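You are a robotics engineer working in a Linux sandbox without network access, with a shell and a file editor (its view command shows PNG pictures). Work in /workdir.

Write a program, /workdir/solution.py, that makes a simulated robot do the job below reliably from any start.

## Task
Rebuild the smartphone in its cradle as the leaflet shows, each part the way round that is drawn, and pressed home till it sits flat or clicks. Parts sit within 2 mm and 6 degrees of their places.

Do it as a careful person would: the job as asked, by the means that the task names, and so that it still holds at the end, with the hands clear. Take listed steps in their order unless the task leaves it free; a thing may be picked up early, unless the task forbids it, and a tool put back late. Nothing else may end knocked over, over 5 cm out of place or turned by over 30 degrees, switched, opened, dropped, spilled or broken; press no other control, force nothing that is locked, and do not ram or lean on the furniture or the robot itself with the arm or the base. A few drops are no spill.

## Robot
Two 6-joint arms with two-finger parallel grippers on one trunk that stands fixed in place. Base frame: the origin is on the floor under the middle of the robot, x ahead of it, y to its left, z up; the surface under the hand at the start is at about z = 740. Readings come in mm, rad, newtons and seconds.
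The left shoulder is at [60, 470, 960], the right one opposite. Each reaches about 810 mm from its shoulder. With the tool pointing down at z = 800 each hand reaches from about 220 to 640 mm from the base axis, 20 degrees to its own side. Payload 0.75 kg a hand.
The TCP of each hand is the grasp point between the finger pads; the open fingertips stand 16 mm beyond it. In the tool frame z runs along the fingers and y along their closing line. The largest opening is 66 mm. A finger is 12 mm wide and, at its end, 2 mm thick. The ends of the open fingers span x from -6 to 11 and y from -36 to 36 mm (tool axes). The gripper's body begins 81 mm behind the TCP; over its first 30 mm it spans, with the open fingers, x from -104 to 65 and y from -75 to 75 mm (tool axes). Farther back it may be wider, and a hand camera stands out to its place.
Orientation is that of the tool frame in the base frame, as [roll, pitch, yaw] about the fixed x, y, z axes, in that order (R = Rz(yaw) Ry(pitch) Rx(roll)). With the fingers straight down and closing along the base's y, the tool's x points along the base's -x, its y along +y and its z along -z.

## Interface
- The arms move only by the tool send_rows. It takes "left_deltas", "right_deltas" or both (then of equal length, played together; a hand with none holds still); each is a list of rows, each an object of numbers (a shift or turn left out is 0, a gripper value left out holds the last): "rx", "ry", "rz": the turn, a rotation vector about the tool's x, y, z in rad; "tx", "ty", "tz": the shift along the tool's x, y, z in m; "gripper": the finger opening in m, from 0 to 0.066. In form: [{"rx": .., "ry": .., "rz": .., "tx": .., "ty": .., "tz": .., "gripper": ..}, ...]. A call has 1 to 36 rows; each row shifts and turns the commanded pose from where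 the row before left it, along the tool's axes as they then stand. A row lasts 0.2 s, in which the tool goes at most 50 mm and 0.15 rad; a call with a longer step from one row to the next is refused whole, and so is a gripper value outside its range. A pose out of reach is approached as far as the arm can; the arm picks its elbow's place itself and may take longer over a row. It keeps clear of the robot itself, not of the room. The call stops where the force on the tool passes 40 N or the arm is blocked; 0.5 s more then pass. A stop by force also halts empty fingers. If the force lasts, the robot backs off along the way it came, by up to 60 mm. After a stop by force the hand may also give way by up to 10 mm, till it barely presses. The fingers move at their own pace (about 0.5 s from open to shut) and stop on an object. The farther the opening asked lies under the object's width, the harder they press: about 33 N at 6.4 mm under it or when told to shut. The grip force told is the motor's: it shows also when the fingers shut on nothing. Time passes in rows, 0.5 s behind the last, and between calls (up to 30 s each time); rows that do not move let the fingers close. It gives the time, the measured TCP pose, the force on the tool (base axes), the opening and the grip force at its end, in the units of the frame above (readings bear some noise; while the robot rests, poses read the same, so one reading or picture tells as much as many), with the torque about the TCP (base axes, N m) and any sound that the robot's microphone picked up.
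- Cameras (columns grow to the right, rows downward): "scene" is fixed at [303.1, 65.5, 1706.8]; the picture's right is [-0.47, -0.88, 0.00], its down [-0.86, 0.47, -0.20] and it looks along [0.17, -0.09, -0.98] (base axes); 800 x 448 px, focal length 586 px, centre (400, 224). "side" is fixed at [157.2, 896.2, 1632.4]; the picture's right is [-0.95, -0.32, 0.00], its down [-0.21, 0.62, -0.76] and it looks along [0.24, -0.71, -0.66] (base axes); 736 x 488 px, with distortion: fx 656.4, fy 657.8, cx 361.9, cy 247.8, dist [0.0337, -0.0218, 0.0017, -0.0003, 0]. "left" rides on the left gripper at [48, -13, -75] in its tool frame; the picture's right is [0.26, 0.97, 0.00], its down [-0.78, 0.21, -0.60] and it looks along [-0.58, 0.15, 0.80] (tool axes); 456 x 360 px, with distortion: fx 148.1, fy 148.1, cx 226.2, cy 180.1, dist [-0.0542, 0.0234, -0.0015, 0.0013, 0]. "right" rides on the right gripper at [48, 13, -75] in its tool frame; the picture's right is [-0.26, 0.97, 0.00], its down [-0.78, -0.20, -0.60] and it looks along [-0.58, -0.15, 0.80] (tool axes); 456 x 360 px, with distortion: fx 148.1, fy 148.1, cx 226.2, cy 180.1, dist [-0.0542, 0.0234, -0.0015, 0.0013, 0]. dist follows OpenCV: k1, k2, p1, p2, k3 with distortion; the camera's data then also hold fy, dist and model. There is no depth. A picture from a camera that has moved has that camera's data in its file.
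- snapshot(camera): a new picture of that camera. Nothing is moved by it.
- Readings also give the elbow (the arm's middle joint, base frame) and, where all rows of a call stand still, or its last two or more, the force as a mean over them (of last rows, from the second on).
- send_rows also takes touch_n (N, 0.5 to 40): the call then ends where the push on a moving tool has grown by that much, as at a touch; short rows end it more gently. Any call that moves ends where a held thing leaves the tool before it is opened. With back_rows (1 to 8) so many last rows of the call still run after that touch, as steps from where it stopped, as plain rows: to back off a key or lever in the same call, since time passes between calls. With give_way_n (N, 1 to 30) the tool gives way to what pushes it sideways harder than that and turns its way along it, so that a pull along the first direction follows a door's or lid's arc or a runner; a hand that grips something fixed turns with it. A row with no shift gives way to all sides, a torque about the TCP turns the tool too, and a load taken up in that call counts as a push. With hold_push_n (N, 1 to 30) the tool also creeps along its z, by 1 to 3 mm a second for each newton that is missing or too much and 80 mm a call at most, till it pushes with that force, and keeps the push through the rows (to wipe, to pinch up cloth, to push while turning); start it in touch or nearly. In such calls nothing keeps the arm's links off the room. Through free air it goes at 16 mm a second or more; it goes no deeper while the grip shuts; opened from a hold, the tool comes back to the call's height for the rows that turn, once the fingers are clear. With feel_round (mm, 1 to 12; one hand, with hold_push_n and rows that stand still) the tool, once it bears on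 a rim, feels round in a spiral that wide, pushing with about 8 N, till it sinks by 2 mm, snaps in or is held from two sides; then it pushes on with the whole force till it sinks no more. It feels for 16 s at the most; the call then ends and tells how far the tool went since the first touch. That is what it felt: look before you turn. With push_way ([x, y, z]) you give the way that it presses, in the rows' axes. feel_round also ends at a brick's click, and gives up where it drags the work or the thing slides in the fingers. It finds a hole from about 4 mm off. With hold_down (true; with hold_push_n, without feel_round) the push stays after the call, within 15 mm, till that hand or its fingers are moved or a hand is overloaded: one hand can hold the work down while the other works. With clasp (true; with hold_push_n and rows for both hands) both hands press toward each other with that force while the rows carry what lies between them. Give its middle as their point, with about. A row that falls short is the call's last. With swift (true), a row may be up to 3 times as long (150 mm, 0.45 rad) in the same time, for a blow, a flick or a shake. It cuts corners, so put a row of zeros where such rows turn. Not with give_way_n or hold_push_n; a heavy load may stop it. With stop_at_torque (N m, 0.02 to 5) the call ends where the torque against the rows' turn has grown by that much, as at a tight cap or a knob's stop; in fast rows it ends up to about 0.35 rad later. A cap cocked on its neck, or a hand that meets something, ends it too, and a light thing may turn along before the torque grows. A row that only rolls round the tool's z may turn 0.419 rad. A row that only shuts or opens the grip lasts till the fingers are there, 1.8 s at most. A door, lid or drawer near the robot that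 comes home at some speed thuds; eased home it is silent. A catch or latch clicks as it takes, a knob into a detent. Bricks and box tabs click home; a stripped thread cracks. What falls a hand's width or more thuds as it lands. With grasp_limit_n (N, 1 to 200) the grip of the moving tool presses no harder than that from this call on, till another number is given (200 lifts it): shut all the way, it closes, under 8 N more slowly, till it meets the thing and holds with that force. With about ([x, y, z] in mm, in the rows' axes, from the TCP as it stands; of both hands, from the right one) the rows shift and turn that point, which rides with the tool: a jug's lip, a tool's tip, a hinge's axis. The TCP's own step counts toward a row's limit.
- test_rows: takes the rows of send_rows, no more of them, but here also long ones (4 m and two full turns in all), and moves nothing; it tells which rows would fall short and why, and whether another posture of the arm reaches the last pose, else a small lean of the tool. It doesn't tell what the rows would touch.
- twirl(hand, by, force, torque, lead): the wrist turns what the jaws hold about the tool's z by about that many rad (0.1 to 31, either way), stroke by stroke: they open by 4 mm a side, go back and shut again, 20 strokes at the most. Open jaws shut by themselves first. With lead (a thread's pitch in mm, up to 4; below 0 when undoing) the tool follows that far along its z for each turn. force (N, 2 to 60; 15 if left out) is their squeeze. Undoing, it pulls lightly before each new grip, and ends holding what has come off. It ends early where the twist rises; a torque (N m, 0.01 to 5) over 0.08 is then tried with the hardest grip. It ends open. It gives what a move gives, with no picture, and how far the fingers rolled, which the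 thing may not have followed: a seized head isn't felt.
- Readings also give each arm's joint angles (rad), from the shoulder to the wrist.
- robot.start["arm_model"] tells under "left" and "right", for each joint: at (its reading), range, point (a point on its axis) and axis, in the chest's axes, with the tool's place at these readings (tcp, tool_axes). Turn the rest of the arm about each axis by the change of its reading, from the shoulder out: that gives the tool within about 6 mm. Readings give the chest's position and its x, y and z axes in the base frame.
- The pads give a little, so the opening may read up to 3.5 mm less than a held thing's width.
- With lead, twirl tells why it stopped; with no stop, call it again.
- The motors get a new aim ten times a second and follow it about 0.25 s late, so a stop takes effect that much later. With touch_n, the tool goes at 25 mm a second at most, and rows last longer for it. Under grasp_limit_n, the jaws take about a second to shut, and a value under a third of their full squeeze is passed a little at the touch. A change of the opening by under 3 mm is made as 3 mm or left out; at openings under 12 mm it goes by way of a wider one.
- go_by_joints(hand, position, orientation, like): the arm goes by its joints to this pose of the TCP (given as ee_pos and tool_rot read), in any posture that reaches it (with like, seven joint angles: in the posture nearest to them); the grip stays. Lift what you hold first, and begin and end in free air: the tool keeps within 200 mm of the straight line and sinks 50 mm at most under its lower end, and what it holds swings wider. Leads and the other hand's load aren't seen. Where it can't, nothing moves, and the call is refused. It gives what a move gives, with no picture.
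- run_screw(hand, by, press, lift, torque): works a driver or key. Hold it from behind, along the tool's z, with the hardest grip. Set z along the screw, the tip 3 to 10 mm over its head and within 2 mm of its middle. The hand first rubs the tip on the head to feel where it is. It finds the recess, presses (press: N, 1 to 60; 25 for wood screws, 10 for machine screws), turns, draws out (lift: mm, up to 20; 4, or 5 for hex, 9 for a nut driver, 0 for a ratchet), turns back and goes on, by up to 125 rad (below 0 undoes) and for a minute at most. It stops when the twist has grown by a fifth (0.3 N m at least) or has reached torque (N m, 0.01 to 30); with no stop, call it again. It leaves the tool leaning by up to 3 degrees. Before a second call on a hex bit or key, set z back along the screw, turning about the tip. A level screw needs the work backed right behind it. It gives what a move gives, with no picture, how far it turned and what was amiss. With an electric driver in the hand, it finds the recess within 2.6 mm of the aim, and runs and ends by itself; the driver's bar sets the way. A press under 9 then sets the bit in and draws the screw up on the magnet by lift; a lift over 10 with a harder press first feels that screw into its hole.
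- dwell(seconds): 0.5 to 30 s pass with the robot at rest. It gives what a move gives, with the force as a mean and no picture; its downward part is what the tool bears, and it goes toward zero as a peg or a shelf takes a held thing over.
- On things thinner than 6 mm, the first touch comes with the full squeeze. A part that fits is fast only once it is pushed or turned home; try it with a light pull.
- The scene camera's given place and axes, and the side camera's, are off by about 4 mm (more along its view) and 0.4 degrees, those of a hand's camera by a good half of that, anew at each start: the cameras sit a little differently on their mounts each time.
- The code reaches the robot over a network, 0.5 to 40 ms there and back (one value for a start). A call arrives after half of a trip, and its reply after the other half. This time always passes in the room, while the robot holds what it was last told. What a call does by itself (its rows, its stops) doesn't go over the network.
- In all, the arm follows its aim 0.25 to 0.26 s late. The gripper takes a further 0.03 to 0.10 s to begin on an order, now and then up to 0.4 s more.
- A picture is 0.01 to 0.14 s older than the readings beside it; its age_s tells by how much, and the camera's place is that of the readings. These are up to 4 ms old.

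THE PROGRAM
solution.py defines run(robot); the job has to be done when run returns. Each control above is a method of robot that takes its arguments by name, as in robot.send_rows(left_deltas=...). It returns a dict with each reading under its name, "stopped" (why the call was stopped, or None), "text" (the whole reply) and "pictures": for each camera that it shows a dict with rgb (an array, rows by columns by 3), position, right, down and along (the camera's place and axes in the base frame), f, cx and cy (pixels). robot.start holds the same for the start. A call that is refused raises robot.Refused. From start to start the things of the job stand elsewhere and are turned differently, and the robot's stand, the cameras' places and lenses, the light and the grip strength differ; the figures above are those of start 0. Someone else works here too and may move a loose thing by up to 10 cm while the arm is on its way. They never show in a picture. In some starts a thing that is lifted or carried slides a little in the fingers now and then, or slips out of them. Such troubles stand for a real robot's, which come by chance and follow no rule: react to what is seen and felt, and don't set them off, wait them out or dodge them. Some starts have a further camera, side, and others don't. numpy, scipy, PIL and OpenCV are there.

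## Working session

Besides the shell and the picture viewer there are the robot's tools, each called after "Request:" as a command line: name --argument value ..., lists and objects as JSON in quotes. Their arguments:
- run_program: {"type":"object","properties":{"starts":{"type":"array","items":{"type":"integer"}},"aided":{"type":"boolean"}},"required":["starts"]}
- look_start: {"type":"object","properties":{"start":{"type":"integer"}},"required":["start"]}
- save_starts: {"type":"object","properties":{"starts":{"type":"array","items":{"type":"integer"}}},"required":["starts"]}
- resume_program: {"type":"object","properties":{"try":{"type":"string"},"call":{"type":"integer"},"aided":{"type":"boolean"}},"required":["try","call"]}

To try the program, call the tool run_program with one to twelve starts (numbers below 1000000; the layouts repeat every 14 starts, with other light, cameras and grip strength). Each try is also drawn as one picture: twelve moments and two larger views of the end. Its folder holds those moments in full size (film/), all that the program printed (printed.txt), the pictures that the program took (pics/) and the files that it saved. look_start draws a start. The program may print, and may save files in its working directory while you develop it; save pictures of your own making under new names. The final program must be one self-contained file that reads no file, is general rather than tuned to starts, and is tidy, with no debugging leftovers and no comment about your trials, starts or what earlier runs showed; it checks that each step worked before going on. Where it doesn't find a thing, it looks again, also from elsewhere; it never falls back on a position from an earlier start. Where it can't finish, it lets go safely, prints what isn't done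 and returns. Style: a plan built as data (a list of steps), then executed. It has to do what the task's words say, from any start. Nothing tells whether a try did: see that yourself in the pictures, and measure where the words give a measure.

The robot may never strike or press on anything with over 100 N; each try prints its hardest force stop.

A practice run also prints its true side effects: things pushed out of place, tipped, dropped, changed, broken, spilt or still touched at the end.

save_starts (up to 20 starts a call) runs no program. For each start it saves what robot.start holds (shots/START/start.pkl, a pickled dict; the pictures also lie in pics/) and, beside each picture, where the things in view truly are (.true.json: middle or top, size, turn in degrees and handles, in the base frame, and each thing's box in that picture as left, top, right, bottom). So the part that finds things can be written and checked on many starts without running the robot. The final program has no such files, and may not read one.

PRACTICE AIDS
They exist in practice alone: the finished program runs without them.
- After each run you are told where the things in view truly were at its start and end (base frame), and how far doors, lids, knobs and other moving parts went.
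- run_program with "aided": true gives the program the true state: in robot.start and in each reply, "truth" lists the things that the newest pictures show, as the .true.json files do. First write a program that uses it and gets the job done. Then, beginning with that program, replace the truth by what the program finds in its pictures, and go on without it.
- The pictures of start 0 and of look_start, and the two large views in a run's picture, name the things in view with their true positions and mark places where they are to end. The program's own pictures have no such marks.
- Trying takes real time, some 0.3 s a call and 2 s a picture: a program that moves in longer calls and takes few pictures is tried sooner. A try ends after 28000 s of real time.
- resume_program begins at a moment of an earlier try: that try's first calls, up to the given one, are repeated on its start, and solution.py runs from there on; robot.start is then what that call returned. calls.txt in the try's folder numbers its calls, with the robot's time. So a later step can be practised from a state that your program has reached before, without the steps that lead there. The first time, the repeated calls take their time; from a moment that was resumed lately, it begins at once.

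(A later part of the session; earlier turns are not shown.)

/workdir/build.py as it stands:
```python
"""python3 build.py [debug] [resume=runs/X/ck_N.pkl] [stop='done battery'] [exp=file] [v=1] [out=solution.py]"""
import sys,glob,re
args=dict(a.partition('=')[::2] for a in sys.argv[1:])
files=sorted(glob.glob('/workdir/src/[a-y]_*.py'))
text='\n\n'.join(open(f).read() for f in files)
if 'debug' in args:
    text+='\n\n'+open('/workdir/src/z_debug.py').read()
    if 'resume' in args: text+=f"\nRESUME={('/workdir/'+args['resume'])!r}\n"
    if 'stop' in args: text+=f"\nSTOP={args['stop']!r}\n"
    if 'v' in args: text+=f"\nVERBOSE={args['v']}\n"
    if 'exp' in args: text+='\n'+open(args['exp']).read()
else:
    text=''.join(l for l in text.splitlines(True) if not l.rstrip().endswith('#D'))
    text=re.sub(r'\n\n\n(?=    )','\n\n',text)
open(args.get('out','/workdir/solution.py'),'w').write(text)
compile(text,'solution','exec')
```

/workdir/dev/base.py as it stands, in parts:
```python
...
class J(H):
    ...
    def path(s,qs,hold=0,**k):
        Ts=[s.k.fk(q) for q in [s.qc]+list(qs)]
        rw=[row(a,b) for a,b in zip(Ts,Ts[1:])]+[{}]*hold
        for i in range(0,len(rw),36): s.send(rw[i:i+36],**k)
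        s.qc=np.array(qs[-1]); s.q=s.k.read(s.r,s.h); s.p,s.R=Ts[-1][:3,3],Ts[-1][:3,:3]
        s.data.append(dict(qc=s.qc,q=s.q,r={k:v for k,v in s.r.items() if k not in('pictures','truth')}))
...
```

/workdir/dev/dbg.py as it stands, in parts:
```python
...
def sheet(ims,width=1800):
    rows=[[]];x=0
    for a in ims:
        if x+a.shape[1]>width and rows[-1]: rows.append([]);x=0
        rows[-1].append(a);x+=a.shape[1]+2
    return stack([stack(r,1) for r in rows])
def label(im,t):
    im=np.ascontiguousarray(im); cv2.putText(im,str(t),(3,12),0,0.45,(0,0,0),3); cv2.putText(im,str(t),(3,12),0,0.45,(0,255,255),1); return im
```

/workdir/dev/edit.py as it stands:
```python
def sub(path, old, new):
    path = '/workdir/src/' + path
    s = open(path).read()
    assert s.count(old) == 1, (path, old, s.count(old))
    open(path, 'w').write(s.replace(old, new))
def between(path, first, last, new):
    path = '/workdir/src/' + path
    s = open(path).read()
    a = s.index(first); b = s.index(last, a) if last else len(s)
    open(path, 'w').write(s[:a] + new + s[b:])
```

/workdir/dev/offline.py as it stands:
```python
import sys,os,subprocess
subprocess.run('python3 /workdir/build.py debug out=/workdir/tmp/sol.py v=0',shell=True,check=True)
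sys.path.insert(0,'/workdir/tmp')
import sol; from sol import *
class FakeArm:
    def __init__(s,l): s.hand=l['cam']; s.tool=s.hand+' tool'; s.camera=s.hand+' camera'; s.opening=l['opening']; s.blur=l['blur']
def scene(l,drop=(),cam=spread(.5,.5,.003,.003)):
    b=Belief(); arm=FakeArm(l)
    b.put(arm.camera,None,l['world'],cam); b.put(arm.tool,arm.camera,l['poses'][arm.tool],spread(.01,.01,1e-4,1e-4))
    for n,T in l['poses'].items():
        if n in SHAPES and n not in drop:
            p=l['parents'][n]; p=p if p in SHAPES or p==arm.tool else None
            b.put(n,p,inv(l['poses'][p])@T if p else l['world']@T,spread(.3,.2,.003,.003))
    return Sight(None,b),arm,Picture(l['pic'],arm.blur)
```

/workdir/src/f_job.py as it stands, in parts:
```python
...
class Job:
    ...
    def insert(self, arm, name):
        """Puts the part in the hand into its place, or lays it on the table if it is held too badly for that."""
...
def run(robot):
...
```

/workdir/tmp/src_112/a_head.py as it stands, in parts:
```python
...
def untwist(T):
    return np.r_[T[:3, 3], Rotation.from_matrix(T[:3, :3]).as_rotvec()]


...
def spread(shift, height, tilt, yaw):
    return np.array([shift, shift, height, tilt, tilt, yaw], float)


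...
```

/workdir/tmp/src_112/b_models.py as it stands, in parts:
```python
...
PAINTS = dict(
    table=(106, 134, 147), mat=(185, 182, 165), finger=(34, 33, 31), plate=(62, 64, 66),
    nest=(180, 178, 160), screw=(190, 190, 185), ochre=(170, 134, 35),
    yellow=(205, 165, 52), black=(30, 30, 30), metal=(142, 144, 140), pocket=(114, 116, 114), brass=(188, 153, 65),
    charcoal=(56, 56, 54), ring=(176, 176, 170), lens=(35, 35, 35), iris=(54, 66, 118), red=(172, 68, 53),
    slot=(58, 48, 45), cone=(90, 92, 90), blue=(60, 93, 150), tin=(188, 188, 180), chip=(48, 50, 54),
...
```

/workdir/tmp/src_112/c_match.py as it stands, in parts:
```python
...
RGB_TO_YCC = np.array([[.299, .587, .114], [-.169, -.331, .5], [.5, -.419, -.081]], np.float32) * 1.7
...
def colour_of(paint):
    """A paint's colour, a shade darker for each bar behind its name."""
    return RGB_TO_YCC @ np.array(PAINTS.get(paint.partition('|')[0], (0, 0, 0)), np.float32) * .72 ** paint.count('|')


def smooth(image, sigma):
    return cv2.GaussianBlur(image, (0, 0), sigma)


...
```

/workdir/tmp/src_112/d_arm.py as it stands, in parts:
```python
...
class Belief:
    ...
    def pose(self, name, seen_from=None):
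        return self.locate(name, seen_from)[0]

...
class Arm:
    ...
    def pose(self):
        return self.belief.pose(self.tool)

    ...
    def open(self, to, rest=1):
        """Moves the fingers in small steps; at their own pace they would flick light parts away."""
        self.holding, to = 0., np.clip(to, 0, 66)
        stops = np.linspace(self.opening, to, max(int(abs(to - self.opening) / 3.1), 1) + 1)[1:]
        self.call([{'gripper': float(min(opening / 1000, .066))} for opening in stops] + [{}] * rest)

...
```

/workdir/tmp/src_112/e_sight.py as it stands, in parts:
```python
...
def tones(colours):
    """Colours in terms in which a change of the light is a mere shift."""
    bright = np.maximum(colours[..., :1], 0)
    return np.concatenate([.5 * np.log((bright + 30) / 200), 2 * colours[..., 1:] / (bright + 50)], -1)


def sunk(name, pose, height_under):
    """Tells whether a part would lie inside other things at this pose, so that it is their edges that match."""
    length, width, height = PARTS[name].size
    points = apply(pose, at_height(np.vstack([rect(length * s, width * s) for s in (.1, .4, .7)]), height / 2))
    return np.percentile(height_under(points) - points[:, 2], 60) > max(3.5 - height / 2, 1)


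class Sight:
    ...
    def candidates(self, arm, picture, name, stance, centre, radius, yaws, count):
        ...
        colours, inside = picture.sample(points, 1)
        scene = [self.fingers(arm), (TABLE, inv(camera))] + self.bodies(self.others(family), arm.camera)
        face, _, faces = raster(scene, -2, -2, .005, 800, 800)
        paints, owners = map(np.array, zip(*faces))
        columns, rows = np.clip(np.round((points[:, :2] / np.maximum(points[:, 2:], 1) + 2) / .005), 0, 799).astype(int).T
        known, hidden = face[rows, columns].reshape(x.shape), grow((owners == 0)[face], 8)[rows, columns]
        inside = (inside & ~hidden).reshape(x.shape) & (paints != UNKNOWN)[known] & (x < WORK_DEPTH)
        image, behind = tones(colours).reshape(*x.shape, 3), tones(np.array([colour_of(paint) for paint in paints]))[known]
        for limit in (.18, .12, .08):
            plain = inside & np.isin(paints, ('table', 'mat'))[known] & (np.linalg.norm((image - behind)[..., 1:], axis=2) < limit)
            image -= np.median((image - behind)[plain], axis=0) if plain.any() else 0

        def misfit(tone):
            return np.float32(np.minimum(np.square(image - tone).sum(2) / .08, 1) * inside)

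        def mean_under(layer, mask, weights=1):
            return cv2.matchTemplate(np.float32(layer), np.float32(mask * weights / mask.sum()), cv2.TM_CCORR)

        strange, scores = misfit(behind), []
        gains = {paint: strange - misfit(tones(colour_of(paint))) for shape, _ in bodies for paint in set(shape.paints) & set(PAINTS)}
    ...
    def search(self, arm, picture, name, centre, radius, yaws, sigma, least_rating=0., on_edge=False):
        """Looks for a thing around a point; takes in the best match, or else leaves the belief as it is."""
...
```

Request:
run_program --starts '[165]' --aided true

```text
start 165: the program ran to its end; ended at 50 s after 11 calls; force stops 0; side effects: none; picture: runs/113_start165/film.png
truly, at the start (base frame, mm): screen frame middle [533.0, 211.0, 756.0], turned -79.0 degrees; earpiece middle [618.0, -237.0, 755.0], turned -80.0 degrees; loudspeaker middle [542.0, -124.0, 756.0], turned -80.0 degrees; vibration unit middle [564.0, -246.0, 756.0], turned -80.0 degrees; main board middle [398.0, 185.0, 755.0], turned -79.0 degrees; flat battery pack middle [381.0, 274.0, 756.0], turned -79.0 degrees; main camera middle [596.0, -115.0, 756.0], turned -80.0 degrees; wide camera middle [607.0, -176.0, 756.0], turned -80.0 degrees; charging socket block middle [553.0, -185.0, 756.0], turned -80.0 degrees; chip shield middle [493.0, -161.0, 754.0], turned -80.0 degrees; card reader middle [505.0, -230.0, 754.0], turned -80.0 degrees; board cover middle [435.0, -161.0, 754.0], turned -80.0 degrees; speaker cover middle [451.0, -250.0, 754.0], turned -80.0 degrees; back cover middle [471.0, 386.0, 748.0], turned 10.0 degrees; wide parts mat middle [473.0, 245.0, 746.0], turned -79.0 degrees; module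 mat middle [523.0, -191.0, 746.0], turned -80.0 degrees
truly, at the end (base frame, mm): screen frame middle [533.0, 211.0, 756.0], turned -79.0 degrees; earpiece middle [618.0, -237.0, 755.0], turned -80.0 degrees; loudspeaker middle [542.0, -124.0, 756.0], turned -80.0 degrees; vibration unit middle [564.0, -246.0, 756.0], turned -80.0 degrees; main board middle [398.0, 185.0, 755.0], turned -79.0 degrees; flat battery pack middle [381.0, 274.0, 756.0], turned -79.0 degrees; main camera middle [596.0, -115.0, 756.0], turned -80.0 degrees; wide camera middle [607.0, -176.0, 756.0], turned -80.0 degrees; charging socket block middle [553.0, -185.0, 756.0], turned -80.0 degrees; chip shield middle [493.0, -161.0, 754.0], turned -80.0 degrees; card reader middle [505.0, -230.0, 754.0], turned -80.0 degrees; board cover middle [435.0, -161.0, 754.0], turned -80.0 degrees; speaker cover middle [451.0, -250.0, 754.0], turned -80.0 degrees; back cover middle [471.0, 386.0, 748.0], turned 10.0 degrees; wide parts mat middle [473.0, 245.0, 746.0], turned -79.0 degrees; wide plug middle [354.0, -458.0, 744.0], turned -90.0 degrees
3] 16.0
     rough -0.325 [485.95 356.94] 16.0
     rough -0.335 [401.68 328.85] 12.0
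   candidate wide mat [373.59 356.94 746.  ] -28.0 True 0.00 -0.02 -0.26 view 0.60 0.59
   candidate wide mat [363.06 356.94 746.  ] 24.0 True 0.01 -0.00 -0.23 view 0.64 0.61
   candidate wide mat [394.66 356.94 746.  ] 32.0 True 0.07 -0.01 -0.17 view 0.75 0.73
   candidate wide mat [370.08 328.85 746.  ] 8.0 True 0.03 0.01 -0.16 view 0.64 0.62
   candidate wide mat [454.35 356.94 746.  ] 32.0 True 0.04 0.01 -0.17 view 0.84 0.84
   candidate wide mat [422.75 353.43 746.  ] 16.0 True 0.18 0.01 -0.03 view 0.79 0.79
   candidate wide mat [485.95 356.94 746.  ] 16.0 True 0.01 0.01 -0.23 view 0.86 0.85
   candidate wide mat [401.68 328.85 746.  ] 12.0 True 0.03 -0.06 -0.26 view 0.71 0.69
   run t=50.3 miss [ 1.2   1.16 -0.  ] [ 3.69 -2.21  3.47] F [-3.8  4.7  0. ] sag [ 1.  0.  1. -4. -1.  4.] q [-0.84  0.15  2.12  0.79  0.62  1.63]
  picture 4 t=50.3
     rough -0.313 [377.11 356.94] 32.0
     rough -0.333 [566.71 128.71] -20.0
     rough -0.354 [363.06 332.36] 32.0
     rough -0.379 [636.94 356.94] -32.0
     rough -0.379 [450.84 356.94] 32.0
     rough -0.389 [405.2  353.43] 28.0
     rough -0.394 [605.34 356.94] -24.0
     rough -0.395 [377.11 356.94] -28.0
   candidate wide mat [377.11 356.94 746.  ] 32.0 True 0.02 -0.01 -0.23 view 0.73 0.72
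   candidate wide mat [566.71 128.71 746.  ] -20.0 True 0.01 0.01 -0.20 view 0.84 0.83
   candidate wide mat [363.06 332.36 746.  ] 32.0 True 0.01 0.01 -0.21 view 0.72 0.71
   candidate wide mat [636.94 356.94 746.  ] -32.0 True -0.00 -0.00 -0.25 view 0.95 0.95
   candidate wide mat [450.84 356.94 746.  ] 32.0 True 0.08 0.02 -0.11 view 0.83 0.82
   candidate wide mat [405.2  353.43 746.  ] 28.0 True 0.06 0.02 -0.14 view 0.82 0.80
   candidate wide mat [605.34 356.94 746.  ] -24.0 True 0.05 0.01 -0.18 view 0.95 0.95
   candidate wide mat [377.11 356.94 746.  ] -28.0 True 0.02 0.03 -0.14 view 0.69 0.67
Traceback (most recent call last):
  File "solution.py", line 1859, in run
    try: experiment(job)
         ~~~~~~~~~~^^^^^
  File "solution.py", line 1848, in experiment
    action(job, *names)
    ~~~~~~^^^^^^^^^^^^^
  File "solution.py", line 1210, in survey
    self.find_fixture(left, 'wide mat', 500, 220)
    ~~~~~~~~~~~~~~~~~^^^^^^^^^^^^^^^^^^^^^^^^^^^^
  File "solution.py", line 1227, in find_fixture
    raise Unfinished(f'the {name} was not found')
<run_path>.Unfinished: the wide mat was not found

END calls 11 pictures 5 cpu 34
```

```bash
cd /workdir && head -32 runs/113_start165/trace.txt | cut -c1-170; grep -n "PAINTS" -A14 src/b_models.py | head -60; cat > tmp/o165.py <<'EOF'
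import sys; sys.path.insert(0,'/workdir/dev')
from offline import *
L=pickle.load(open('/workdir/runs/113_start165/log.pkl','rb'))
l=L[1]
print(list(l['poses']))
im=l['pic']['rgb'].astype(float)
for nm,(u,v) in dict(mat=(190,120),mat2=(200,190),table=(120,60),table2=(270,240),frame=(235,150),cradle=(318,135)).items():
    c=im[v-3:v+4,u-3:u+4].reshape(-1,3).mean(0); print(nm,c.round(),tones(RGB_TO_YCC@c).round(3))
for p in ('mat','table'): print(p,PAINTS[p],tones(colour_of(p)).round(3))
EOF
python3 tmp/o165.py
```

```text
   run t=15.3 miss [-0.88 -2.92  0.67] [-7.11 -4.99 -2.83] F [-7.   7.9 -0.2] sag [-1. -2.  3. -6. -5. -1.] q [-0.88  0.73  1.16  0.57  0.94  1.99]
  picture 0 t=15.3
     rough -0.021 [535.6   46.41] 0.0
     rough -0.190 [ 454.18 -116.43] 20.0
     rough -0.214 [ 432.18 -118.63] 24.0
     rough -0.240 [ 471.79 -118.63] 28.0
     rough -0.265 [ 469.59 -101.03] 24.0
     rough -0.281 [ 401.37 -118.63] -4.0
     rough -0.281 [ 454.18 -116.43] -28.0
     rough -0.308 [401.37 -98.83] -12.0
   candidate cradle [535.6   46.41 746.  ] 0.0 True 0.96 0.87 2.46 view 0.65 0.63
   see l cradle          like 0.96 sup 0.87 shift [ 1.27 -1.51 -0.74] [-31.  38.  23.] chi 1.7 blur 0.70
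   see l cradle          like 0.96 sup 0.87 shift [-0.09 -0.28  0.17] [-0.  0. -0.] chi 0.5 blur 0.61
   see l cradle          like 0.96 sup 0.87 shift [0.   0.   0.06] [-0.  0.  0.] chi 0.3 blur 0.55
   see l left tool       like 0.90 sup 0.77 shift [-0.04  0.   -0.08] [0. 0. 1.] chi 0.6 blur 0.55
   run t=20.3 miss [ 1.24  0.92 -0.68] [ 2.82 -3.   -2.25] F [-5.6  4.   0.1] sag [ 1. -1.  2. -3. -5. -3.] q [-0.7   0.29  1.9   0.68  0.6   1.87]
  picture 1 t=20.3
     rough -0.297 [363.06 335.87] 32.0
     rough -0.308 [384.13 356.94] 12.0
     rough -0.333 [415.73 356.94] 16.0
     rough -0.340 [363.06  83.06] -28.0
     rough -0.350 [363.06 114.66] -28.0
     rough -0.350 [363.06 335.87] -32.0
     rough -0.350 [363.06 304.27] 32.0
     rough -0.369 [570.23  83.06] 20.0
   candidate wide mat [363.06 335.87 746.  ] 32.0 True -0.01 -0.03 -0.27 view 0.64 0.63
   candidate wide mat [384.13 356.94 746.  ] 12.0 True 0.03 -0.01 -0.17 view 0.63 0.62
   candidate wide mat [415.73 356.94 746.  ] 16.0 True 0.06 0.03 -0.09 view 0.71 0.69
   candidate wide mat [363.06  83.06 746.  ] -28.0 True 0.06 -0.01 -0.20 view 0.63 0.60
   candidate wide mat [363.06 114.66 746.  ] -28.0 True 0.09 0.01 -0.13 view 0.67 0.65
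   candidate wide mat [363.06 335.87 746.  ] -32.0 True -0.01 0.02 -0.18 view 0.69 0.67
   candidate wide mat [363.06 304.27 746.  ] 32.0 True -0.00 -0.01 -0.27 view 0.69 0.67
34:PAINTS = dict(
35-    table=(106, 134, 147), mat=(185, 182, 165), finger=(34, 33, 31), plate=(62, 64, 66),
36-    nest=(180, 178, 160), screw=(190, 190, 185), ochre=(170, 134, 35),
37-    yellow=(205, 165, 52), black=(30, 30, 30), metal=(142, 144, 140), pocket=(114, 116, 114), brass=(188, 153, 65),
38-    charcoal=(56, 56, 54), ring=(176, 176, 170), lens=(35, 35, 35), iris=(54, 66, 118), red=(172, 68, 53),
39-    slot=(58, 48, 45), cone=(90, 92, 90), blue=(60, 93, 150), tin=(188, 188, 180), chip=(48, 50, 54),
40-    white=(220, 216, 198), silver=(203, 202, 194), orange=(155, 83, 40), copper=(178, 113, 62), dot=(80, 58, 40),
41-    gold=(215, 188, 82), green=(55, 107, 70), clip=(120, 135, 115), grey=(128, 130, 128), band=(205, 168, 45),
42-    print=(115, 115, 112), teal=(55, 138, 126), island=(62, 64, 62))
43-
44-
45-def faces_of(name):
46-    """A thing's pose as it is and, if it is small enough to tumble, turned onto its face."""
47-    return [np.eye(4)] + ([] if name in LARGE else [pose_of(np.diag([1, -1, -1]), (0, 0, PARTS[name].size[2]))])
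48-
['left base', 'left joints', 'left tool', 'left camera', 'right base', 'right joints', 'right tool', 'right camera', 'cradle', 'wide mat', 'screen frame', 'main board', 'battery']
mat [177. 198. 201.] [ 0.29  0.05 -0.1 ]
mat2 [193. 216. 220.] [ 0.33  0.05 -0.1 ]
table [117. 165. 201.] [ 0.19  0.28 -0.29]
table2 [130. 180. 219.] [ 0.23  0.28 -0.28]
frame [103. 122. 134.] [ 0.07  0.13 -0.14]
cradle [68. 82. 93.] [-0.1   0.14 -0.14]
mat (185, 182, 165) [ 0.26 -0.09  0.03]
table (106, 134, 147) [ 0.1   0.14 -0.19]
```

```bash
cd /workdir && cat > tmp/ed.py <<'EOF'
from edit import *
sub('e_sight.py', """        for limit in (.18, .12, .08):
            plain = inside & np.isin(paints, ('table', 'mat'))[known] & (np.linalg.norm((image - behind)[..., 1:], axis=2) < limit)
            image -= np.median((image - behind)[plain], axis=0) if plain.any() else 0
""", """        ground = inside & np.isin(paints, ('table', 'mat'))[known]
        image -= colour_cast(image[ground], behind[ground])
""")
sub('e_sight.py', """def sunk(name""", '''def colour_cast(seen, expected):
    """By how much the light has shifted the tones of the table and the mats; a mat may lie where the table is expected."""
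    def votes(shifts):
        return smooth(np.float32(np.histogram2d(*shifts[:, 1:].T, 61, [(-.305, .305)] * 2)[0]), 2)

    best = (votes(seen - expected) + .8 * votes(seen - tones(colour_of('mat')))).argmax()
    plain = np.linalg.norm((seen - expected)[:, 1:] - (np.array(divmod(best, 61)) / 100 - .3), axis=1) < .08
    return np.median((seen - expected)[plain], axis=0) if plain.any() else 0


def sunk(name''')
EOF
PYTHONPATH=dev python3 tmp/ed.py; cat > tmp/o165.py <<'EOF'
import sys; sys.path.insert(0,'/workdir/dev')
from offline import *
L=pickle.load(open('/workdir/runs/113_start165/log.pkl','rb'))
new=sol.colour_cast
def old(seen,exp):
    t=np.zeros(3)
    for limit in (.18,.12,.08):
        p=np.linalg.norm((seen-t-exp)[:,1:],axis=1)<limit
        t=t+(np.median((seen-t-exp)[p],axis=0) if p.any() else 0)
    return t
def both(seen,exp):
    print('   old',old(seen,exp).round(2),'new',np.round(new(seen,exp),2)); return new(seen,exp)
sol.colour_cast=both
for l in L[1:]:
    s,arm,pic=scene(l,cam=spread(2,2,.01,.01)); b=s.belief
    ok=s.search(arm,pic,'wide mat',(500,220,746),140,np.radians(np.arange(-32,33,4)),spread(10,.2,.001,.1))
    print(ok,(untwist(b.pose('wide mat'))*(1,1,1,57.3,57.3,57.3)).round(1))
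EOF
time python3 tmp/o165.py; grep -n "def smooth" -A4 src/*.py; nproc
```

```text
   old [ 0.2  -0.09  0.09] new [ 0.08  0.14 -0.11]
True [472.6 247.2 746.   -0.   -0.    9.2]
   old [ 0.24 -0.09  0.09] new [ 0.11  0.15 -0.11]
True [470.7 246.3 746.   -0.   -0.    9.2]
   old [ 0.22 -0.09  0.09] new [ 0.11  0.14 -0.11]
True [473.4 246.6 746.   -0.   -0.    9.2]
   old [ 0.23 -0.09  0.09] new [ 0.11  0.14 -0.11]
True [472.2 244.5 746.   -0.   -0.    9.2]
src/c_match.py:12:def smooth(image, sigma):
src/c_match.py-13-    return cv2.GaussianBlur(image, (0, 0), sigma)
src/c_match.py-14-
src/c_match.py-15-
src/c_match.py-16-def grow(mask, by):
2
real	0m13.582s
user	0m10.235s
sys	0m0.332s
```

```bash
cd /workdir && cat > tmp/oc.py <<'EOF'
import sys,glob,re; sys.path.insert(0,'/workdir/dev')
from offline import *
from multiprocessing import Pool
sol.VERBOSE=-1
cv2.setNumThreads(1)
GAINS=[(1,1,1),(.85,1.03,1.2),(1.15,1,.8),(.9,1.12,.9),(.65,.62,.7)]
def work(run):
    L=pickle.load(open(run+'/log.pkl','rb')); out=[]
    for name in ('cradle','wide mat','module mat'):
        n=next(i for i,l in enumerate(L) if name in l['poses']); old=untwist(L[n+1]['world']@L[n+1]['poses'][name])
        out.append(' '+name+' ')
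        for g in GAINS:
            l=dict(L[n]); l['pic']=dict(l['pic']); l['pic']['rgb']=np.clip(l['pic']['rgb']*np.array(g),0,255).astype(np.uint8)
            s,arm,pic=scene(l,cam=spread(4,4,.03,.03) if name in ('cradle','module mat') else spread(2,2,.01,.01)); b=s.belief
            ok=s.search(arm,pic,name,b.pose(name)[:3,3],140,np.radians(np.arange(-32,33,4)),spread(10,.2,.001,.1))
            d=np.hypot(*(b.pose(name)[:2,3]-old[:2]))
            out.append('.' if ok and d<7 else f'[{g} {ok} d{d:.0f}]')
    return run.split('/')[-1]+' '+''.join(out)
runs=[r for b in sys.argv[1:] for r in sorted(glob.glob(f'/workdir/runs/{b}_*'))]
with Pool(2) as p: print('\n'.join(p.map(work,runs,1)))
EOF
export OMP_NUM_THREADS=1 OPENBLAS_NUM_THREADS=1; time python3 tmp/oc.py 111
```

```text
111_start112  cradle ..... wide mat ..... module mat [(1, 1, 1) True d11][(0.85, 1.03, 1.2) True d11][(1.15, 1, 0.8) True d11][(0.9, 1.12, 0.9) True d11][(0.65, 0.62, 0.7) True d11]
111_start115  cradle ..... wide mat ..... module mat ...[(0.9, 1.12, 0.9) False d38].
111_start118  cradle ..... wide mat ..... module mat [(1, 1, 1) True d7].[(1.15, 1, 0.8) True d7].[(0.65, 0.62, 0.7) True d7]
111_start121  cradle ..... wide mat ..... module mat [(1, 1, 1) True d13][(0.85, 1.03, 1.2) True d13][(1.15, 1, 0.8) True d13][(0.9, 1.12, 0.9) False d88][(0.65, 0.62, 0.7) True d13]
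111_start124  cradle [(1, 1, 1) True d8][(0.85, 1.03, 1.2) True d8][(1.15, 1, 0.8) True d8][(0.9, 1.12, 0.9) True d8][(0.65, 0.62, 0.7) True d8] wide mat ..... module mat [(1, 1, 1) True d12][(0.85, 1.03, 1.2) True d12][(1.15, 1, 0.8) True d12][(0.9, 1.12, 0.9) False d55][(0.65, 0.62, 0.7) True d12]
111_start128  cradle ..... wide mat ..... module mat .....
real	2m10.053s
user	3m4.681s
sys	0m1.868s
```

```bash
cd /workdir && python3 - <<'EOF'
import sys,glob,json,cv2,numpy as np
sys.path.insert(0,'dev'); import dbg
ims=[]
for run,y in (('112_start158',-5),('112_start166',45)):
    fs=sorted(glob.glob(f'runs/{run}/pics/*_*.json'),key=lambda f:int(f.split('/')[-1].split('_')[0]))
    print(run,[f.split('/')[-1][:-5] for f in fs[-22:]])
    for f in fs[-20:]:
        n,cam=f.split('/')[-1][:-5].split('_')[:2]
        c=json.load(open(f)); p=np.array([c['right'],c['down'],c['along']])@(np.array([575,y,765])-c['position'])
        x,yy=p[:2]/p[2]; r2=x*x+yy*yy; g=1+r2*(c['dist'][0]+r2*c['dist'][1]); u,v=int(x*g*c['f']+c['cx']),int(yy*g*c['f']+c['cy'])
        if not(0<=u<456 and 0<=v<360) or np.linalg.norm(p)>175: continue
        h=64
        im=cv2.copyMakeBorder(cv2.imread(f[:-4]+'png'),h,h,h,h,cv2.BORDER_CONSTANT)[v:v+2*h,u:u+2*h]
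        ims.append(dbg.label(cv2.resize(im,None,fx=1.7,fy=1.7,interpolation=cv2.INTER_CUBIC),f"{run[-3:]} {n} {cam[0]}"))
cv2.imwrite('tmp/v.png',dbg.sheet(ims,1540))
EOF
```

```text
112_start158 ['641_right', '643_right', '645_right', '647_right', '649_right', '651_right', '653_right', '655_right', '657_right', '661_left', '663_left', '676_left', '683_right', '686_right', '696_right', '698_right', '706_right', '708_right', '710_right', '720_right', '722_right', '724_right']
112_start166 ['727_left', '729_left', '731_left', '741_left', '743_left', '745_left', '747_left', '749_left', '752_left', '754_left', '756_left', '758_left', '760_left', '762_left', '773_left', '775_left', '783_left', '785_left', '787_left', '799_left', '801_left', '803_left']
```

View /workdir/tmp/v.png

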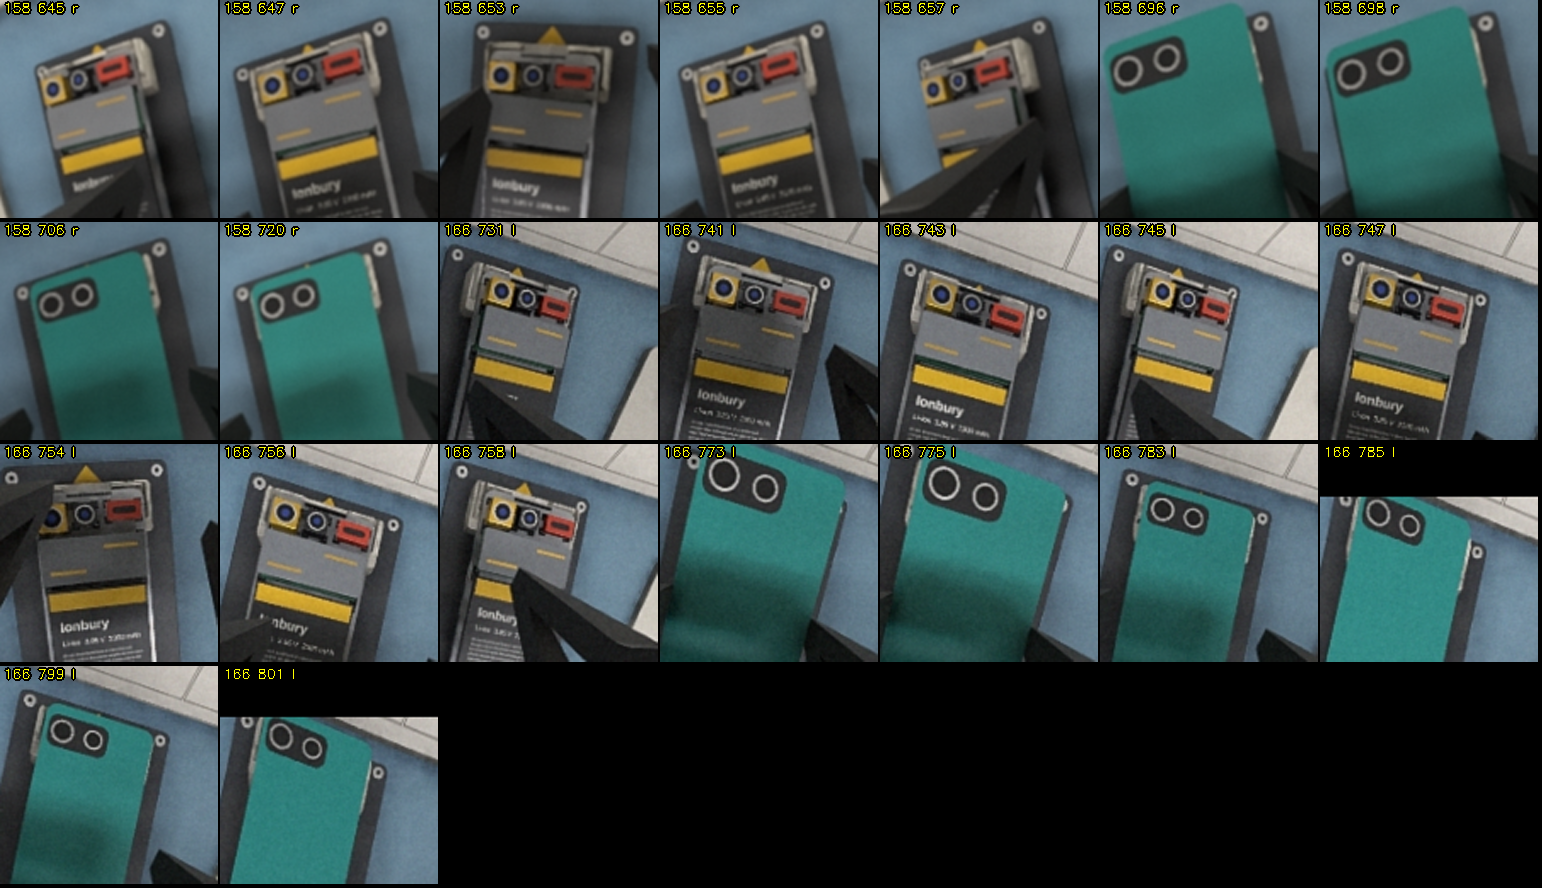

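```bash
cd /workdir && cat > tmp/o2.py <<'EOF'
import sys,glob; sys.path.insert(0,'/workdir/dev')
from offline import *
new=sol.colour_cast
def both(seen,exp):
    print('   cast',np.round(new(seen,exp),2)); return new(seen,exp)
sol.colour_cast=both
L=pickle.load(open('/workdir/runs/111_start121/log.pkl','rb')); name='module mat'
n=next(i for i,l in enumerate(L) if name in l['poses'])
for g in ((1,1,1),(.9,1.12,.9)):
    sol.VERBOSE=2
    l=dict(L[n]); l['pic']=dict(l['pic']); l['pic']['rgb']=np.clip(l['pic']['rgb']*np.array(g),0,255).astype(np.uint8)
    s,arm,pic=scene(l,cam=spread(4,4,.03,.03)); b=s.belief
    print(s.search(arm,pic,name,b.pose(name)[:3,3],140,np.radians(np.arange(-32,33,4)),spread(10,.2,.001,.1)))
# real casts: the table beside the cradle in the first look of every run
import json
res=[]
for run in sorted(glob.glob('/workdir/runs/1[01]*_start*')+glob.glob('/workdir/runs/09*_start*')):
  for cam in ('left','right'):
    fs=sorted(glob.glob(run+f'/pics/*_{cam}.png'))
    if len(fs)<2 or not fs[0].split('/')[-1].startswith('000'): continue
    im=cv2.imread(fs[1])[:230,:,::-1].reshape(-1,3)[::5].astype(np.float32)@RGB_TO_YCC.T
    im=im[im[:,0]>70]
    t=tones(im); res.append((run.split('start')[-1],cam[0],*new(t,np.tile(tones(colour_of('table')),(len(t),1)))))
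a=np.array([r[2:] for r in res]); print(len(a)); print(np.percentile(a,[0,2,10,50,90,98,100],axis=0).round(2)); print('green', np.percentile(-(a[:,1]+a[:,2]),[0,2,10,50,90,98,100]).round(2))
print([ (r[0],r[1],np.round(r[2:],2)) for r in res if abs(r[3])>.12 or abs(r[4])>.1])
EOF
time python3 tmp/o2.py | cut -c1-900; sed -n 60,200p src/c_match.py
```

```text
   cast [-0.05  0.07 -0.01]
   candidate module mat [493.51 -79.41 746.  ] 4.0 True 0.94 0.85 2.38 view 0.86 0.85
   see r module mat      like 0.94 sup 0.85 shift [-2.01  3.03  6.63] [ 20. -41.  17.] chi 2.0 blur 0.70
   see r module mat      like 0.94 sup 0.86 shift [0.22 0.19 0.16] [ 0. -0.  0.] chi 0.6 blur 0.70
True
   cast [ 0.11 -0.28  0.05]
   candidate module mat [ 360.47 -280.59  746.  ] 4.0 True 0.05 0.00 -0.21 view 0.63 0.61
   candidate module mat [ 360.47 -309.79  746.  ] 24.0 True 0.05 0.00 -0.19 view 0.56 0.54
   candidate module mat [ 360.47 -319.53  746.  ] -28.0 True 0.03 0.05 -0.15 view 0.52 0.48
   candidate module mat [ 373.45 -257.88  746.  ] -8.0 True 0.11 0.04 -0.07 view 0.65 0.62
   candidate module mat [360.47 -40.47 746.  ] 32.0 True 0.10 -0.02 -0.19 view 0.62 0.59
   candidate module mat [ 383.19 -293.57  746.  ] 16.0 True 0.04 0.03 -0.17 view 0.62 0.60
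   candidate module mat [379.94 -59.94 746.  ] 32.0 True 0.07 0.01 -0.16 view 0.66 0.64
   candidate module mat [ 396.16 -270.86  746.  ] 0.0 True 0.13 -0.01 -0.17 view 0.66 0.64
False
130
[[-0.13 -0.08 -0.11]
 [-0.1  -0.05 -0.05]
 [-0.06 -0.02 -0.03]
 [-0.    0.02 -0.  ]
 [ 0.07  0.07  0.03]
 [ 0.09  0.09  0.05]
 [ 0.12  0.15  0.1 ]]
green [-0.06 -0.05 -0.05 -0.02  0.    0.02  0.02]
[('164', 'r', array([ 0.07, -0.08,  0.1 ], dtype=float32)), ('165', 'l', array([ 0.03,  0.15, -0.11], dtype=float32)), ('165', 'l', array([ 0.03,  0.15, -0.11], dtype=float32))]
    face, near, drawn = raster([(shape, view @ T) for shape, T in bodies], corner, corner, pitch / distance, size, size)
    paints, numbers = np.unique([paint.partition('|')[0] for paint, _ in drawn], return_inverse=True)
    return paints, numbers[face[::-1]], level + distance - 1 / np.maximum(near[::-1], .5 / distance)


class Picture:
    def __init__(self, taken, blur=.7):
        self.image = taken['rgb'].astype(np.float32) @ RGB_TO_YCC.T
        self.focal = np.array([taken['f'], taken.get('fy', taken['f'])])
        self.centre = np.array([taken['cx'], taken['cy']])
        self.size = np.array(self.image.shape[1::-1])
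        self.distortion = taken.get('dist', (0, 0, 0, 0, 0))
        U, _, V = np.linalg.svd(np.array([taken['right'], taken['down'], taken['along']], float).T)
        self.pose = pose_of(U @ V, taken['position'])
        self.blur, self.levels = blur, {}

    def sample(self, points, step):
        """The colours at which points in the camera's axes show, smoothed for a step in pixels, and which are in view."""
        if step not in self.levels:
            self.levels[step] = smooth(self.image, .8 * np.sqrt(step * step - 1)) if step > 1 else self.image
        x, y = (points[:, :2] / np.maximum(points[:, 2:], 1)).T
        k1, k2, p1, p2, _ = self.distortion
        r2 = np.minimum(x * x + y * y, 6)
        gain = 1 + r2 * (k1 + k2 * r2)
        u = self.focal[0] * (x * gain + 2 * p1 * x * y + p2 * (r2 + 2 * x * x)) + self.centre[0]
        v = self.focal[1] * (y * gain + p1 * (r2 + 2 * y * y) + 2 * p2 * x * y) + self.centre[1]
        inside = (u > 1) & (u < self.size[0] - 2) & (v > 1) & (v < self.size[1] - 2)
        u, v = (np.resize(a.astype(np.float32), (len(points) // 256 + 1, 256)) for a in (u, v))
        colours = cv2.remap(self.levels[step], u, v, cv2.INTER_CUBIC, borderMode=cv2.BORDER_REPLICATE)
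        return colours.reshape(-1, 3)[:len(points)], inside


class Template:
    """The models as the camera should see them, kept for a band of pixels along the edges of the moving ones."""

    def __init__(self, picture, moving, still, step):
        self.picture, self.step, self.empty = picture, step, True
        self.pitch = pitch = step / picture.focal[0]
        corners = np.vstack([apply(T, shape.corners) for shape, T in moving])
        seen = corners[:, :2] / np.maximum(corners[:, 2:], 5)
        low = np.maximum(seen.min(0) - 6 * pitch, -picture.centre / picture.focal)
        self.low = low  #D
        high = np.minimum(seen.max(0) + 6 * pitch, (picture.size - picture.centre) / picture.focal)
        width, height = np.ceil((high - low) / pitch).astype(int)
        self.size = height, width
        if min(self.size) < 8:
            return
        fine, blur = (3, picture.blur) if step == 1 else (2, .8)
        face, near, drawn = raster(moving + still, *(low - pitch * (fine - 1) / (2 * fine)), pitch / fine, width * fine, height * fine)
        drawn = [(UNKNOWN if step == 1 and paint.startswith(SHADOWY) else paint, body) for paint, body in drawn]
        paints = [UNKNOWN] + sorted({paint for paint, _ in drawn} - {UNKNOWN})
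        label = np.array([paints.index(paint) for paint, _ in drawn], np.uint8)[face]
        mine = np.array([0 <= body < len(moving) for _, body in drawn])[face]

        def pooled(mask):
            return cv2.resize(mask.view(np.uint8) * 255, (width, height), interpolation=cv2.INTER_AREA) > 0

        square, reach = np.ones((3, 3), np.uint8), int(1.5 + 1.5 * blur)
        own = cv2.dilate(near * mine, square)
        edges = pooled((cv2.dilate(label, square) != cv2.erode(label, square)) & (own > 0))
        known = ~grow(pooled((label == 0) | ~mine & (own > 0) & (near > own * 1.012)), reach)
        known[[0, 1, -2, -1]] = known[:, [0, 1, -2, -1]] = False
        band = grow(edges, reach + 2) & known
        self.at, self.core, self.extent = np.nonzero(band), grow(edges, reach)[band], grow(edges, reach).sum()
        if self.core.sum() < 20:
            return
        self.empty, count = False, len(self.core)
        own, mine = (layer[fine // 2::fine, fine // 2::fine] for layer in (own, mine))
        self.label, self.palette = label[fine // 2::fine, fine // 2::fine], np.array([colour_of(p) for p in paints])  #D
        self.inner = ~grow(~mine, reach + 1)[band]
        nearness = np.where(mine, cv2.dilate(own, square), cv2.dilate(own, np.ones((2 * reach + 5,) * 2, np.uint8)))[band]
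        self.points = np.c_[low[0] + pitch * self.at[1], low[1] + pitch * self.at[0], np.ones(count)] / np.maximum(nearness, 1e-4)[:, None]
        slot = np.full(self.size, -1)
        slot[band] = np.arange(count)
        beside = (slot[self.at[0] + dy, self.at[1] + dx] for dy, dx in ((0, 1), (0, -1), (1, 0), (-1, 0)))
        self.beside = [np.where(other < 0, slot[band], other) for other in beside]
        shares, colours = [], []
        self.kept = []  #D
        for number, box in enumerate(ndimage.find_objects(label), 1):
            if box is None:
                continue
            y, x = (slice(max(b.start // fine - reach - 2, 0), min(b.stop // fine + reach + 3, n)) for b, n in zip(box, self.size))
            rows = slot[y, x]
            if rows.max() >= 0:
                patch = (label[y.start * fine:y.stop * fine, x.start * fine:x.stop * fine] == number).astype(np.float32)
                patch = smooth(cv2.resize(patch, rows.shape[::-1], interpolation=cv2.INTER_AREA), blur)
                shares.append(np.zeros((2, count), np.float32))
                shares[-1][:, rows[rows >= 0]] = patch[rows >= 0], (smooth(patch, .9) if step == 1 else patch)[rows >= 0]
                colours.append(colour_of(paints[number]))
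                self.kept.append(paints[number])  #D
        self.bright_share, self.hue_share = np.stack(shares, 2)
        self.colours = self.nominal = np.array(colours)
        self.trust = np.ones(count, np.float32)

    def painted(self, colours):
        return np.hstack([self.bright_share @ colours[:, :1], self.hue_share @ colours[:, 1:]])

    def gradients(self, values):
        east, west, south, north = (values[other] for other in self.beside)
        return (east - west) / 2, (south - north) / 2, east + west + south + north - 4 * values

    def around(self, values, sigma):
        sheet = np.zeros(self.size + values.shape[1:], np.float32)
        sheet[self.at] = values
        box = (int(2.4 * sigma) | 1,) * 2
        return (smooth(sheet, sigma) if sigma < 2 else cv2.blur(cv2.blur(sheet, box), box))[self.at]

    def explain(self, shift, freedom):
        """What is left of the picture once light and paints are fitted, with the moving bodies shifted."""
        image, self.inside = self.picture.sample(apply(shift, self.points), self.step)
        weight = self.inside * (self.trust + .02)
        sums = self.around(np.c_[weight * image[:, 0], weight * (self.bright_share @ self.colours[:, 0])], 5) + 1e-2
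        shade = sums[:, 0] / sums[:, 1]
        level = (weight @ image[:, 0] + 1) / (weight @ (self.bright_share @ self.nominal[:, 0]) + 1)
        image /= (np.clip(shade * (weight.sum() + 1e-6) / (weight @ shade + 1e-6), .3, 3) * level)[:, None]
        if freedom:
            ridge, fitted = 1.5 / freedom, []
            for share, channels in ((self.bright_share, slice(0, 1)), (self.hue_share, slice(1, 3))):
                weighted = (share * weight[:, None]).T
                fitted.append(np.linalg.solve(weighted @ share + ridge * np.eye(len(weighted)),
                                              weighted @ image[:, channels] + ridge * self.nominal[:, channels]))
            self.colours = np.hstack(fitted).astype(np.float32)
        self.image, self.model = image, self.painted(self.colours)
        return image - self.model

    def normal_equations(self, shift, anchor, freedom, scale):
        """Least squares for a further shift, counted in the axes of anchor."""
        rest = self.explain(shift, freedom)
        gx, gy, bend = self.gradients(self.model)
        slope = (gx * gx + gy * gy).sum(1)
        use = self.core & self.inside & (slope > 12)
        bend = bend[:, 0] * use
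        self.softer = float((self.trust * bend) @ rest[:, 0] / ((self.trust * bend) @ bend + 1e3))
        rest[:, 0] -= self.softer * bend
        local = self.around(np.c_[(rest * rest).sum(1), slope], .8)
        self.trust = (1 / (1 + local[:, 0] / (3 * scale ** 2 + .5 * local[:, 1]))).astype(np.float32)
        points, weight, gx, gy, rest = self.points[use], self.trust[use] / (1 + slope[use] / 2500), gx[use], gy[use], rest[use]
        flows = []
        for axis in (0, 1):
            way = np.zeros_like(points)
            way[:, axis], way[:, 2] = 1, -points[:, axis] / points[:, 2]
real	0m15.029s
user	0m11.174s
sys	0m0.480s
```

```bash
cd /workdir && cat > tmp/o3.py <<'EOF'
import sys,glob; sys.path.insert(0,'/workdir/dev')
from offline import *
sol.VERBOSE=-1
class Got(Exception): pass
def grab(seen,exp): raise Got(seen,exp)
sol.colour_cast=grab
GAINS=[(1,1,1),(.85,1.03,1.2),(1.15,1,.8),(.94,1.06,.94)]
data=[]
for run in sorted(glob.glob('/workdir/runs/111_*')+glob.glob('/workdir/runs/102_*')+glob.glob('/workdir/runs/113_*')):
    L=pickle.load(open(run+'/log.pkl','rb'))
    for name in ('cradle','wide mat','module mat'):
        n=next((i for i,l in enumerate(L) if name in l['poses']),None)
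        if n is None: continue
        for g in GAINS[:1 if '113' in run else 9]:
            l=dict(L[n]); l['pic']=dict(l['pic']); l['pic']['rgb']=np.clip(l['pic']['rgb']*np.array(g),0,255).astype(np.uint8)
            s,arm,pic=scene(l)
            try: s.search(arm,pic,name,s.belief.pose(name)[:3,3],140,[0],spread(10,.2,.001,.1))
            except Got as e: data.append((run[-3:],name,g,*e.args))
pickle.dump(data,open('/workdir/tmp/casts.pkl','wb'))
EOF
time python3 tmp/o3.py; cat > tmp/o4.py <<'EOF'
import sys,glob; sys.path.insert(0,'/workdir/dev')
from offline import *
data=pickle.load(open('/workdir/tmp/casts.pkl','rb'))
g=np.arange(-30,31)/100; X,Y=np.meshgrid(g,g,indexing='ij')
T,M=tones(colour_of('table')),tones(colour_of('mat'))
for sm,w,pr in ((2,.8,9),(3,.8,9),(3,.8,.3),(3,.8,.2),(4,.8,.25),(3,1,.2),(4,1,.25)):
    out={}
    for run,name,gain,seen,exp in data:
        votes=lambda s: smooth(np.float32(np.histogram2d(*s[:,1:].T,61,[(-.305,.305)]*2)[0]),sm)
        V=(votes(seen-exp)+w*votes(seen-M))*np.exp(-(X*X+Y*Y)/2/pr**2)
        guess=np.array((.14,-.11)) if run=='165' else {1:(.02,0),.85:(.16,-.13),1.15:(-.13,.12),.94:(-.01,-.05)}[gain[0]]
        near=np.hypot(X-guess[0],Y-guess[1])<.17
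        out.setdefault('165' if run=='165' else gain[0],[]).append(V[~near].max()/V[near].max())
    print(sm,w,pr,{k:(round(float(np.median(v)),2),round(float(max(v)),2)) for k,v in out.items()})
EOF
python3 tmp/o4.py
```

```text
2 0.8 9 {1: (0.57, 0.85), 0.85: (0.57, 0.86), 1.15: (0.69, 0.89), 0.94: (0.69, 1.19), '165': (0.39, 0.4)}
3 0.8 9 {1: (0.57, 0.94), 0.85: (0.51, 0.72), 1.15: (0.61, 1.01), 0.94: (0.65, 1.09), '165': (0.37, 0.38)}
3 0.8 0.3 {1: (0.33, 0.46), 0.85: (0.72, 1.24), 1.15: (0.79, 1.16), 0.94: (0.44, 0.59), '165': (0.41, 0.41)}
3 0.8 0.2 {1: (0.18, 0.32), 0.85: (1.16, 2.26), 1.15: (1.08, 2.0), 0.94: (0.25, 0.35), '165': (0.45, 0.46)}
4 0.8 0.25 {1: (0.28, 0.4), 0.85: (0.81, 1.44), 1.15: (0.84, 1.29), 0.94: (0.37, 0.48), '165': (0.43, 0.43)}
3 1 0.2 {1: (0.19, 0.34), 0.85: (1.12, 2.03), 1.15: (1.23, 2.04), 0.94: (0.26, 0.38), '165': (0.43, 0.43)}
4 1 0.25 {1: (0.3, 0.44), 0.85: (0.76, 1.29), 1.15: (0.96, 1.53), 0.94: (0.39, 0.58), '165': (0.4, 0.41)}
real	0m45.001s
user	0m24.134s
sys	0m2.449s
```

```bash
cd /workdir && sed -i 's/^for sm,w,pr in .*/for sm,w,pr in ((2,.8,.45),(3,.8,.45),(2.5,.7,.5),(2,.9,.4),(3,.7,.5),(2.5,.8,.5)):/' tmp/o4.py && python3 tmp/o4.py
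```

```text
2 0.8 0.45 {1: (0.45, 0.6), 0.85: (0.69, 1.09), 1.15: (0.76, 1.0), 0.94: (0.57, 0.91), '165': (0.41, 0.42)}
3 0.8 0.45 {1: (0.44, 0.67), 0.85: (0.6, 0.92), 1.15: (0.69, 1.0), 0.94: (0.56, 0.83), '165': (0.39, 0.39)}
2.5 0.7 0.5 {1: (0.46, 0.62), 0.85: (0.63, 0.99), 1.15: (0.63, 0.96), 0.94: (0.55, 0.96), '165': (0.4, 0.41)}
2 0.9 0.4 {1: (0.44, 0.59), 0.85: (0.7, 1.11), 1.15: (0.86, 1.12), 0.94: (0.55, 0.79), '165': (0.4, 0.41)}
3 0.7 0.5 {1: (0.46, 0.64), 0.85: (0.6, 0.93), 1.15: (0.61, 1.0), 0.94: (0.56, 0.92), '165': (0.4, 0.4)}
2.5 0.8 0.5 {1: (0.46, 0.68), 0.85: (0.61, 0.94), 1.15: (0.71, 0.96), 0.94: (0.59, 0.9), '165': (0.39, 0.4)}
```

```bash
cd /workdir && cat > tmp/ed.py <<'EOF'
from edit import *
between('e_sight.py', "    def votes(shifts):", "    return np.median((seen - expected)[plain]", """    def votes(shifts):
        return smooth(np.float32(np.histogram2d(*shifts[:, 1:].T, 61, [(-.305, .305)] * 2)[0]), 2.5).ravel()

    casts = np.array(list(product(np.linspace(-.3, .3, 61), repeat=2)))
    likelihood = (votes(seen - expected) + .8 * votes(seen - tones(colour_of('mat')))) * np.exp(-2 * np.square(casts).sum(1))
    plain = np.linalg.norm((seen - expected)[:, 1:] - casts[likelihood.argmax()], axis=1) < .08
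""")
EOF
PYTHONPATH=dev python3 tmp/ed.py; sed -n 1,25p src/e_sight.py; export OMP_NUM_THREADS=1 OPENBLAS_NUM_THREADS=1; python3 tmp/o165.py; python3 -c "
import sys; sys.path.insert(0,'tmp'); import sol, numpy as np; print(sol.colour_cast(np.zeros((0,3)),np.zeros((0,3))))"; time python3 tmp/of.py 111 102; python3 build.py debug v=0
```

```text
# ------------------------------------------------------------------------------------------------ sight

WORK_DEPTH = 690.


def tones(colours):
    """Colours in terms in which a change of the light is a mere shift."""
    bright = np.maximum(colours[..., :1], 0)
    return np.concatenate([.5 * np.log((bright + 30) / 200), 2 * colours[..., 1:] / (bright + 50)], -1)


def colour_cast(seen, expected):
    """By how much the light has shifted the tones of the table and the mats; a mat may lie where the table is expected."""
    def votes(shifts):
        return smooth(np.float32(np.histogram2d(*shifts[:, 1:].T, 61, [(-.305, .305)] * 2)[0]), 2.5).ravel()

    casts = np.array(list(product(np.linspace(-.3, .3, 61), repeat=2)))
    likelihood = (votes(seen - expected) + .8 * votes(seen - tones(colour_of('mat')))) * np.exp(-2 * np.square(casts).sum(1))
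    plain = np.linalg.norm((seen - expected)[:, 1:] - casts[likelihood.argmax()], axis=1) < .08
    return np.median((seen - expected)[plain], axis=0) if plain.any() else 0


def sunk(name, pose, height_under):
    """Tells whether a part would lie inside other things at this pose, so that it is their edges that match."""
    length, width, height = PARTS[name].size
   old [ 0.2  -0.09  0.09] new [ 0.08  0.14 -0.11]
True [472.6 247.2 746.   -0.   -0.    9.2]
   old [ 0.24 -0.09  0.09] new [ 0.11  0.15 -0.11]
True [470.7 246.3 746.   -0.   -0.    9.2]
   old [ 0.22 -0.09  0.09] new [ 0.11  0.14 -0.11]
True [473.4 246.6 746.   -0.   -0.    9.2]
   old [ 0.23 -0.09  0.09] new [ 0.11  0.14 -0.11]
True [472.2 244.5 746.   -0.   -0.    9.2]
0
111_start112 ....[module mat 4 True d11 1.0]
111_start115 .....[wide camera 65 False d101 -1.0]...
111_start118 .....[vibration unit 114 False d240 -0.0][vibration unit 146 False d39 0.0][vibration unit 163 True d3 -1.0]...[module mat 3 True d7 1.0]
111_start121 ....[loudspeaker 95 False d131 1.0]....[module mat 3 True d13 1.0]
111_start124 .....[loudspeaker 97 False d82 1.0][loudspeaker 105 False d47 -1.0][loudspeaker 113 True d11 1.0].[cradle 0 True d8 1.0].[module mat 3 True d12 1.0]
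111_start128 ..[wide camera 37 False d29 1.0][wide camera 53 False d278 -1.0]...
102_start136 ....[module mat 3 True d17 1.0]
102_start137 ....
102_start138 ..[cradle 0 True d8 1.0].[module mat 3 True d12 1.0]
102_start139 ........
102_start140 .....[module mat 4 True d10 1.0]
102_start141 .....[wide mat 1 True d8 1.0].
102_start142 .....
102_start143 ....
102_start144 [back cover 2 True d10 1.0]...
102_start145 ....[module mat 3 True d11 1.0]
102_start146 .....
102_start147 ...[speaker cover 192 False d53 1.0]....
real	2m46.348s
user	4m25.443s
sys	0m2.731s
```

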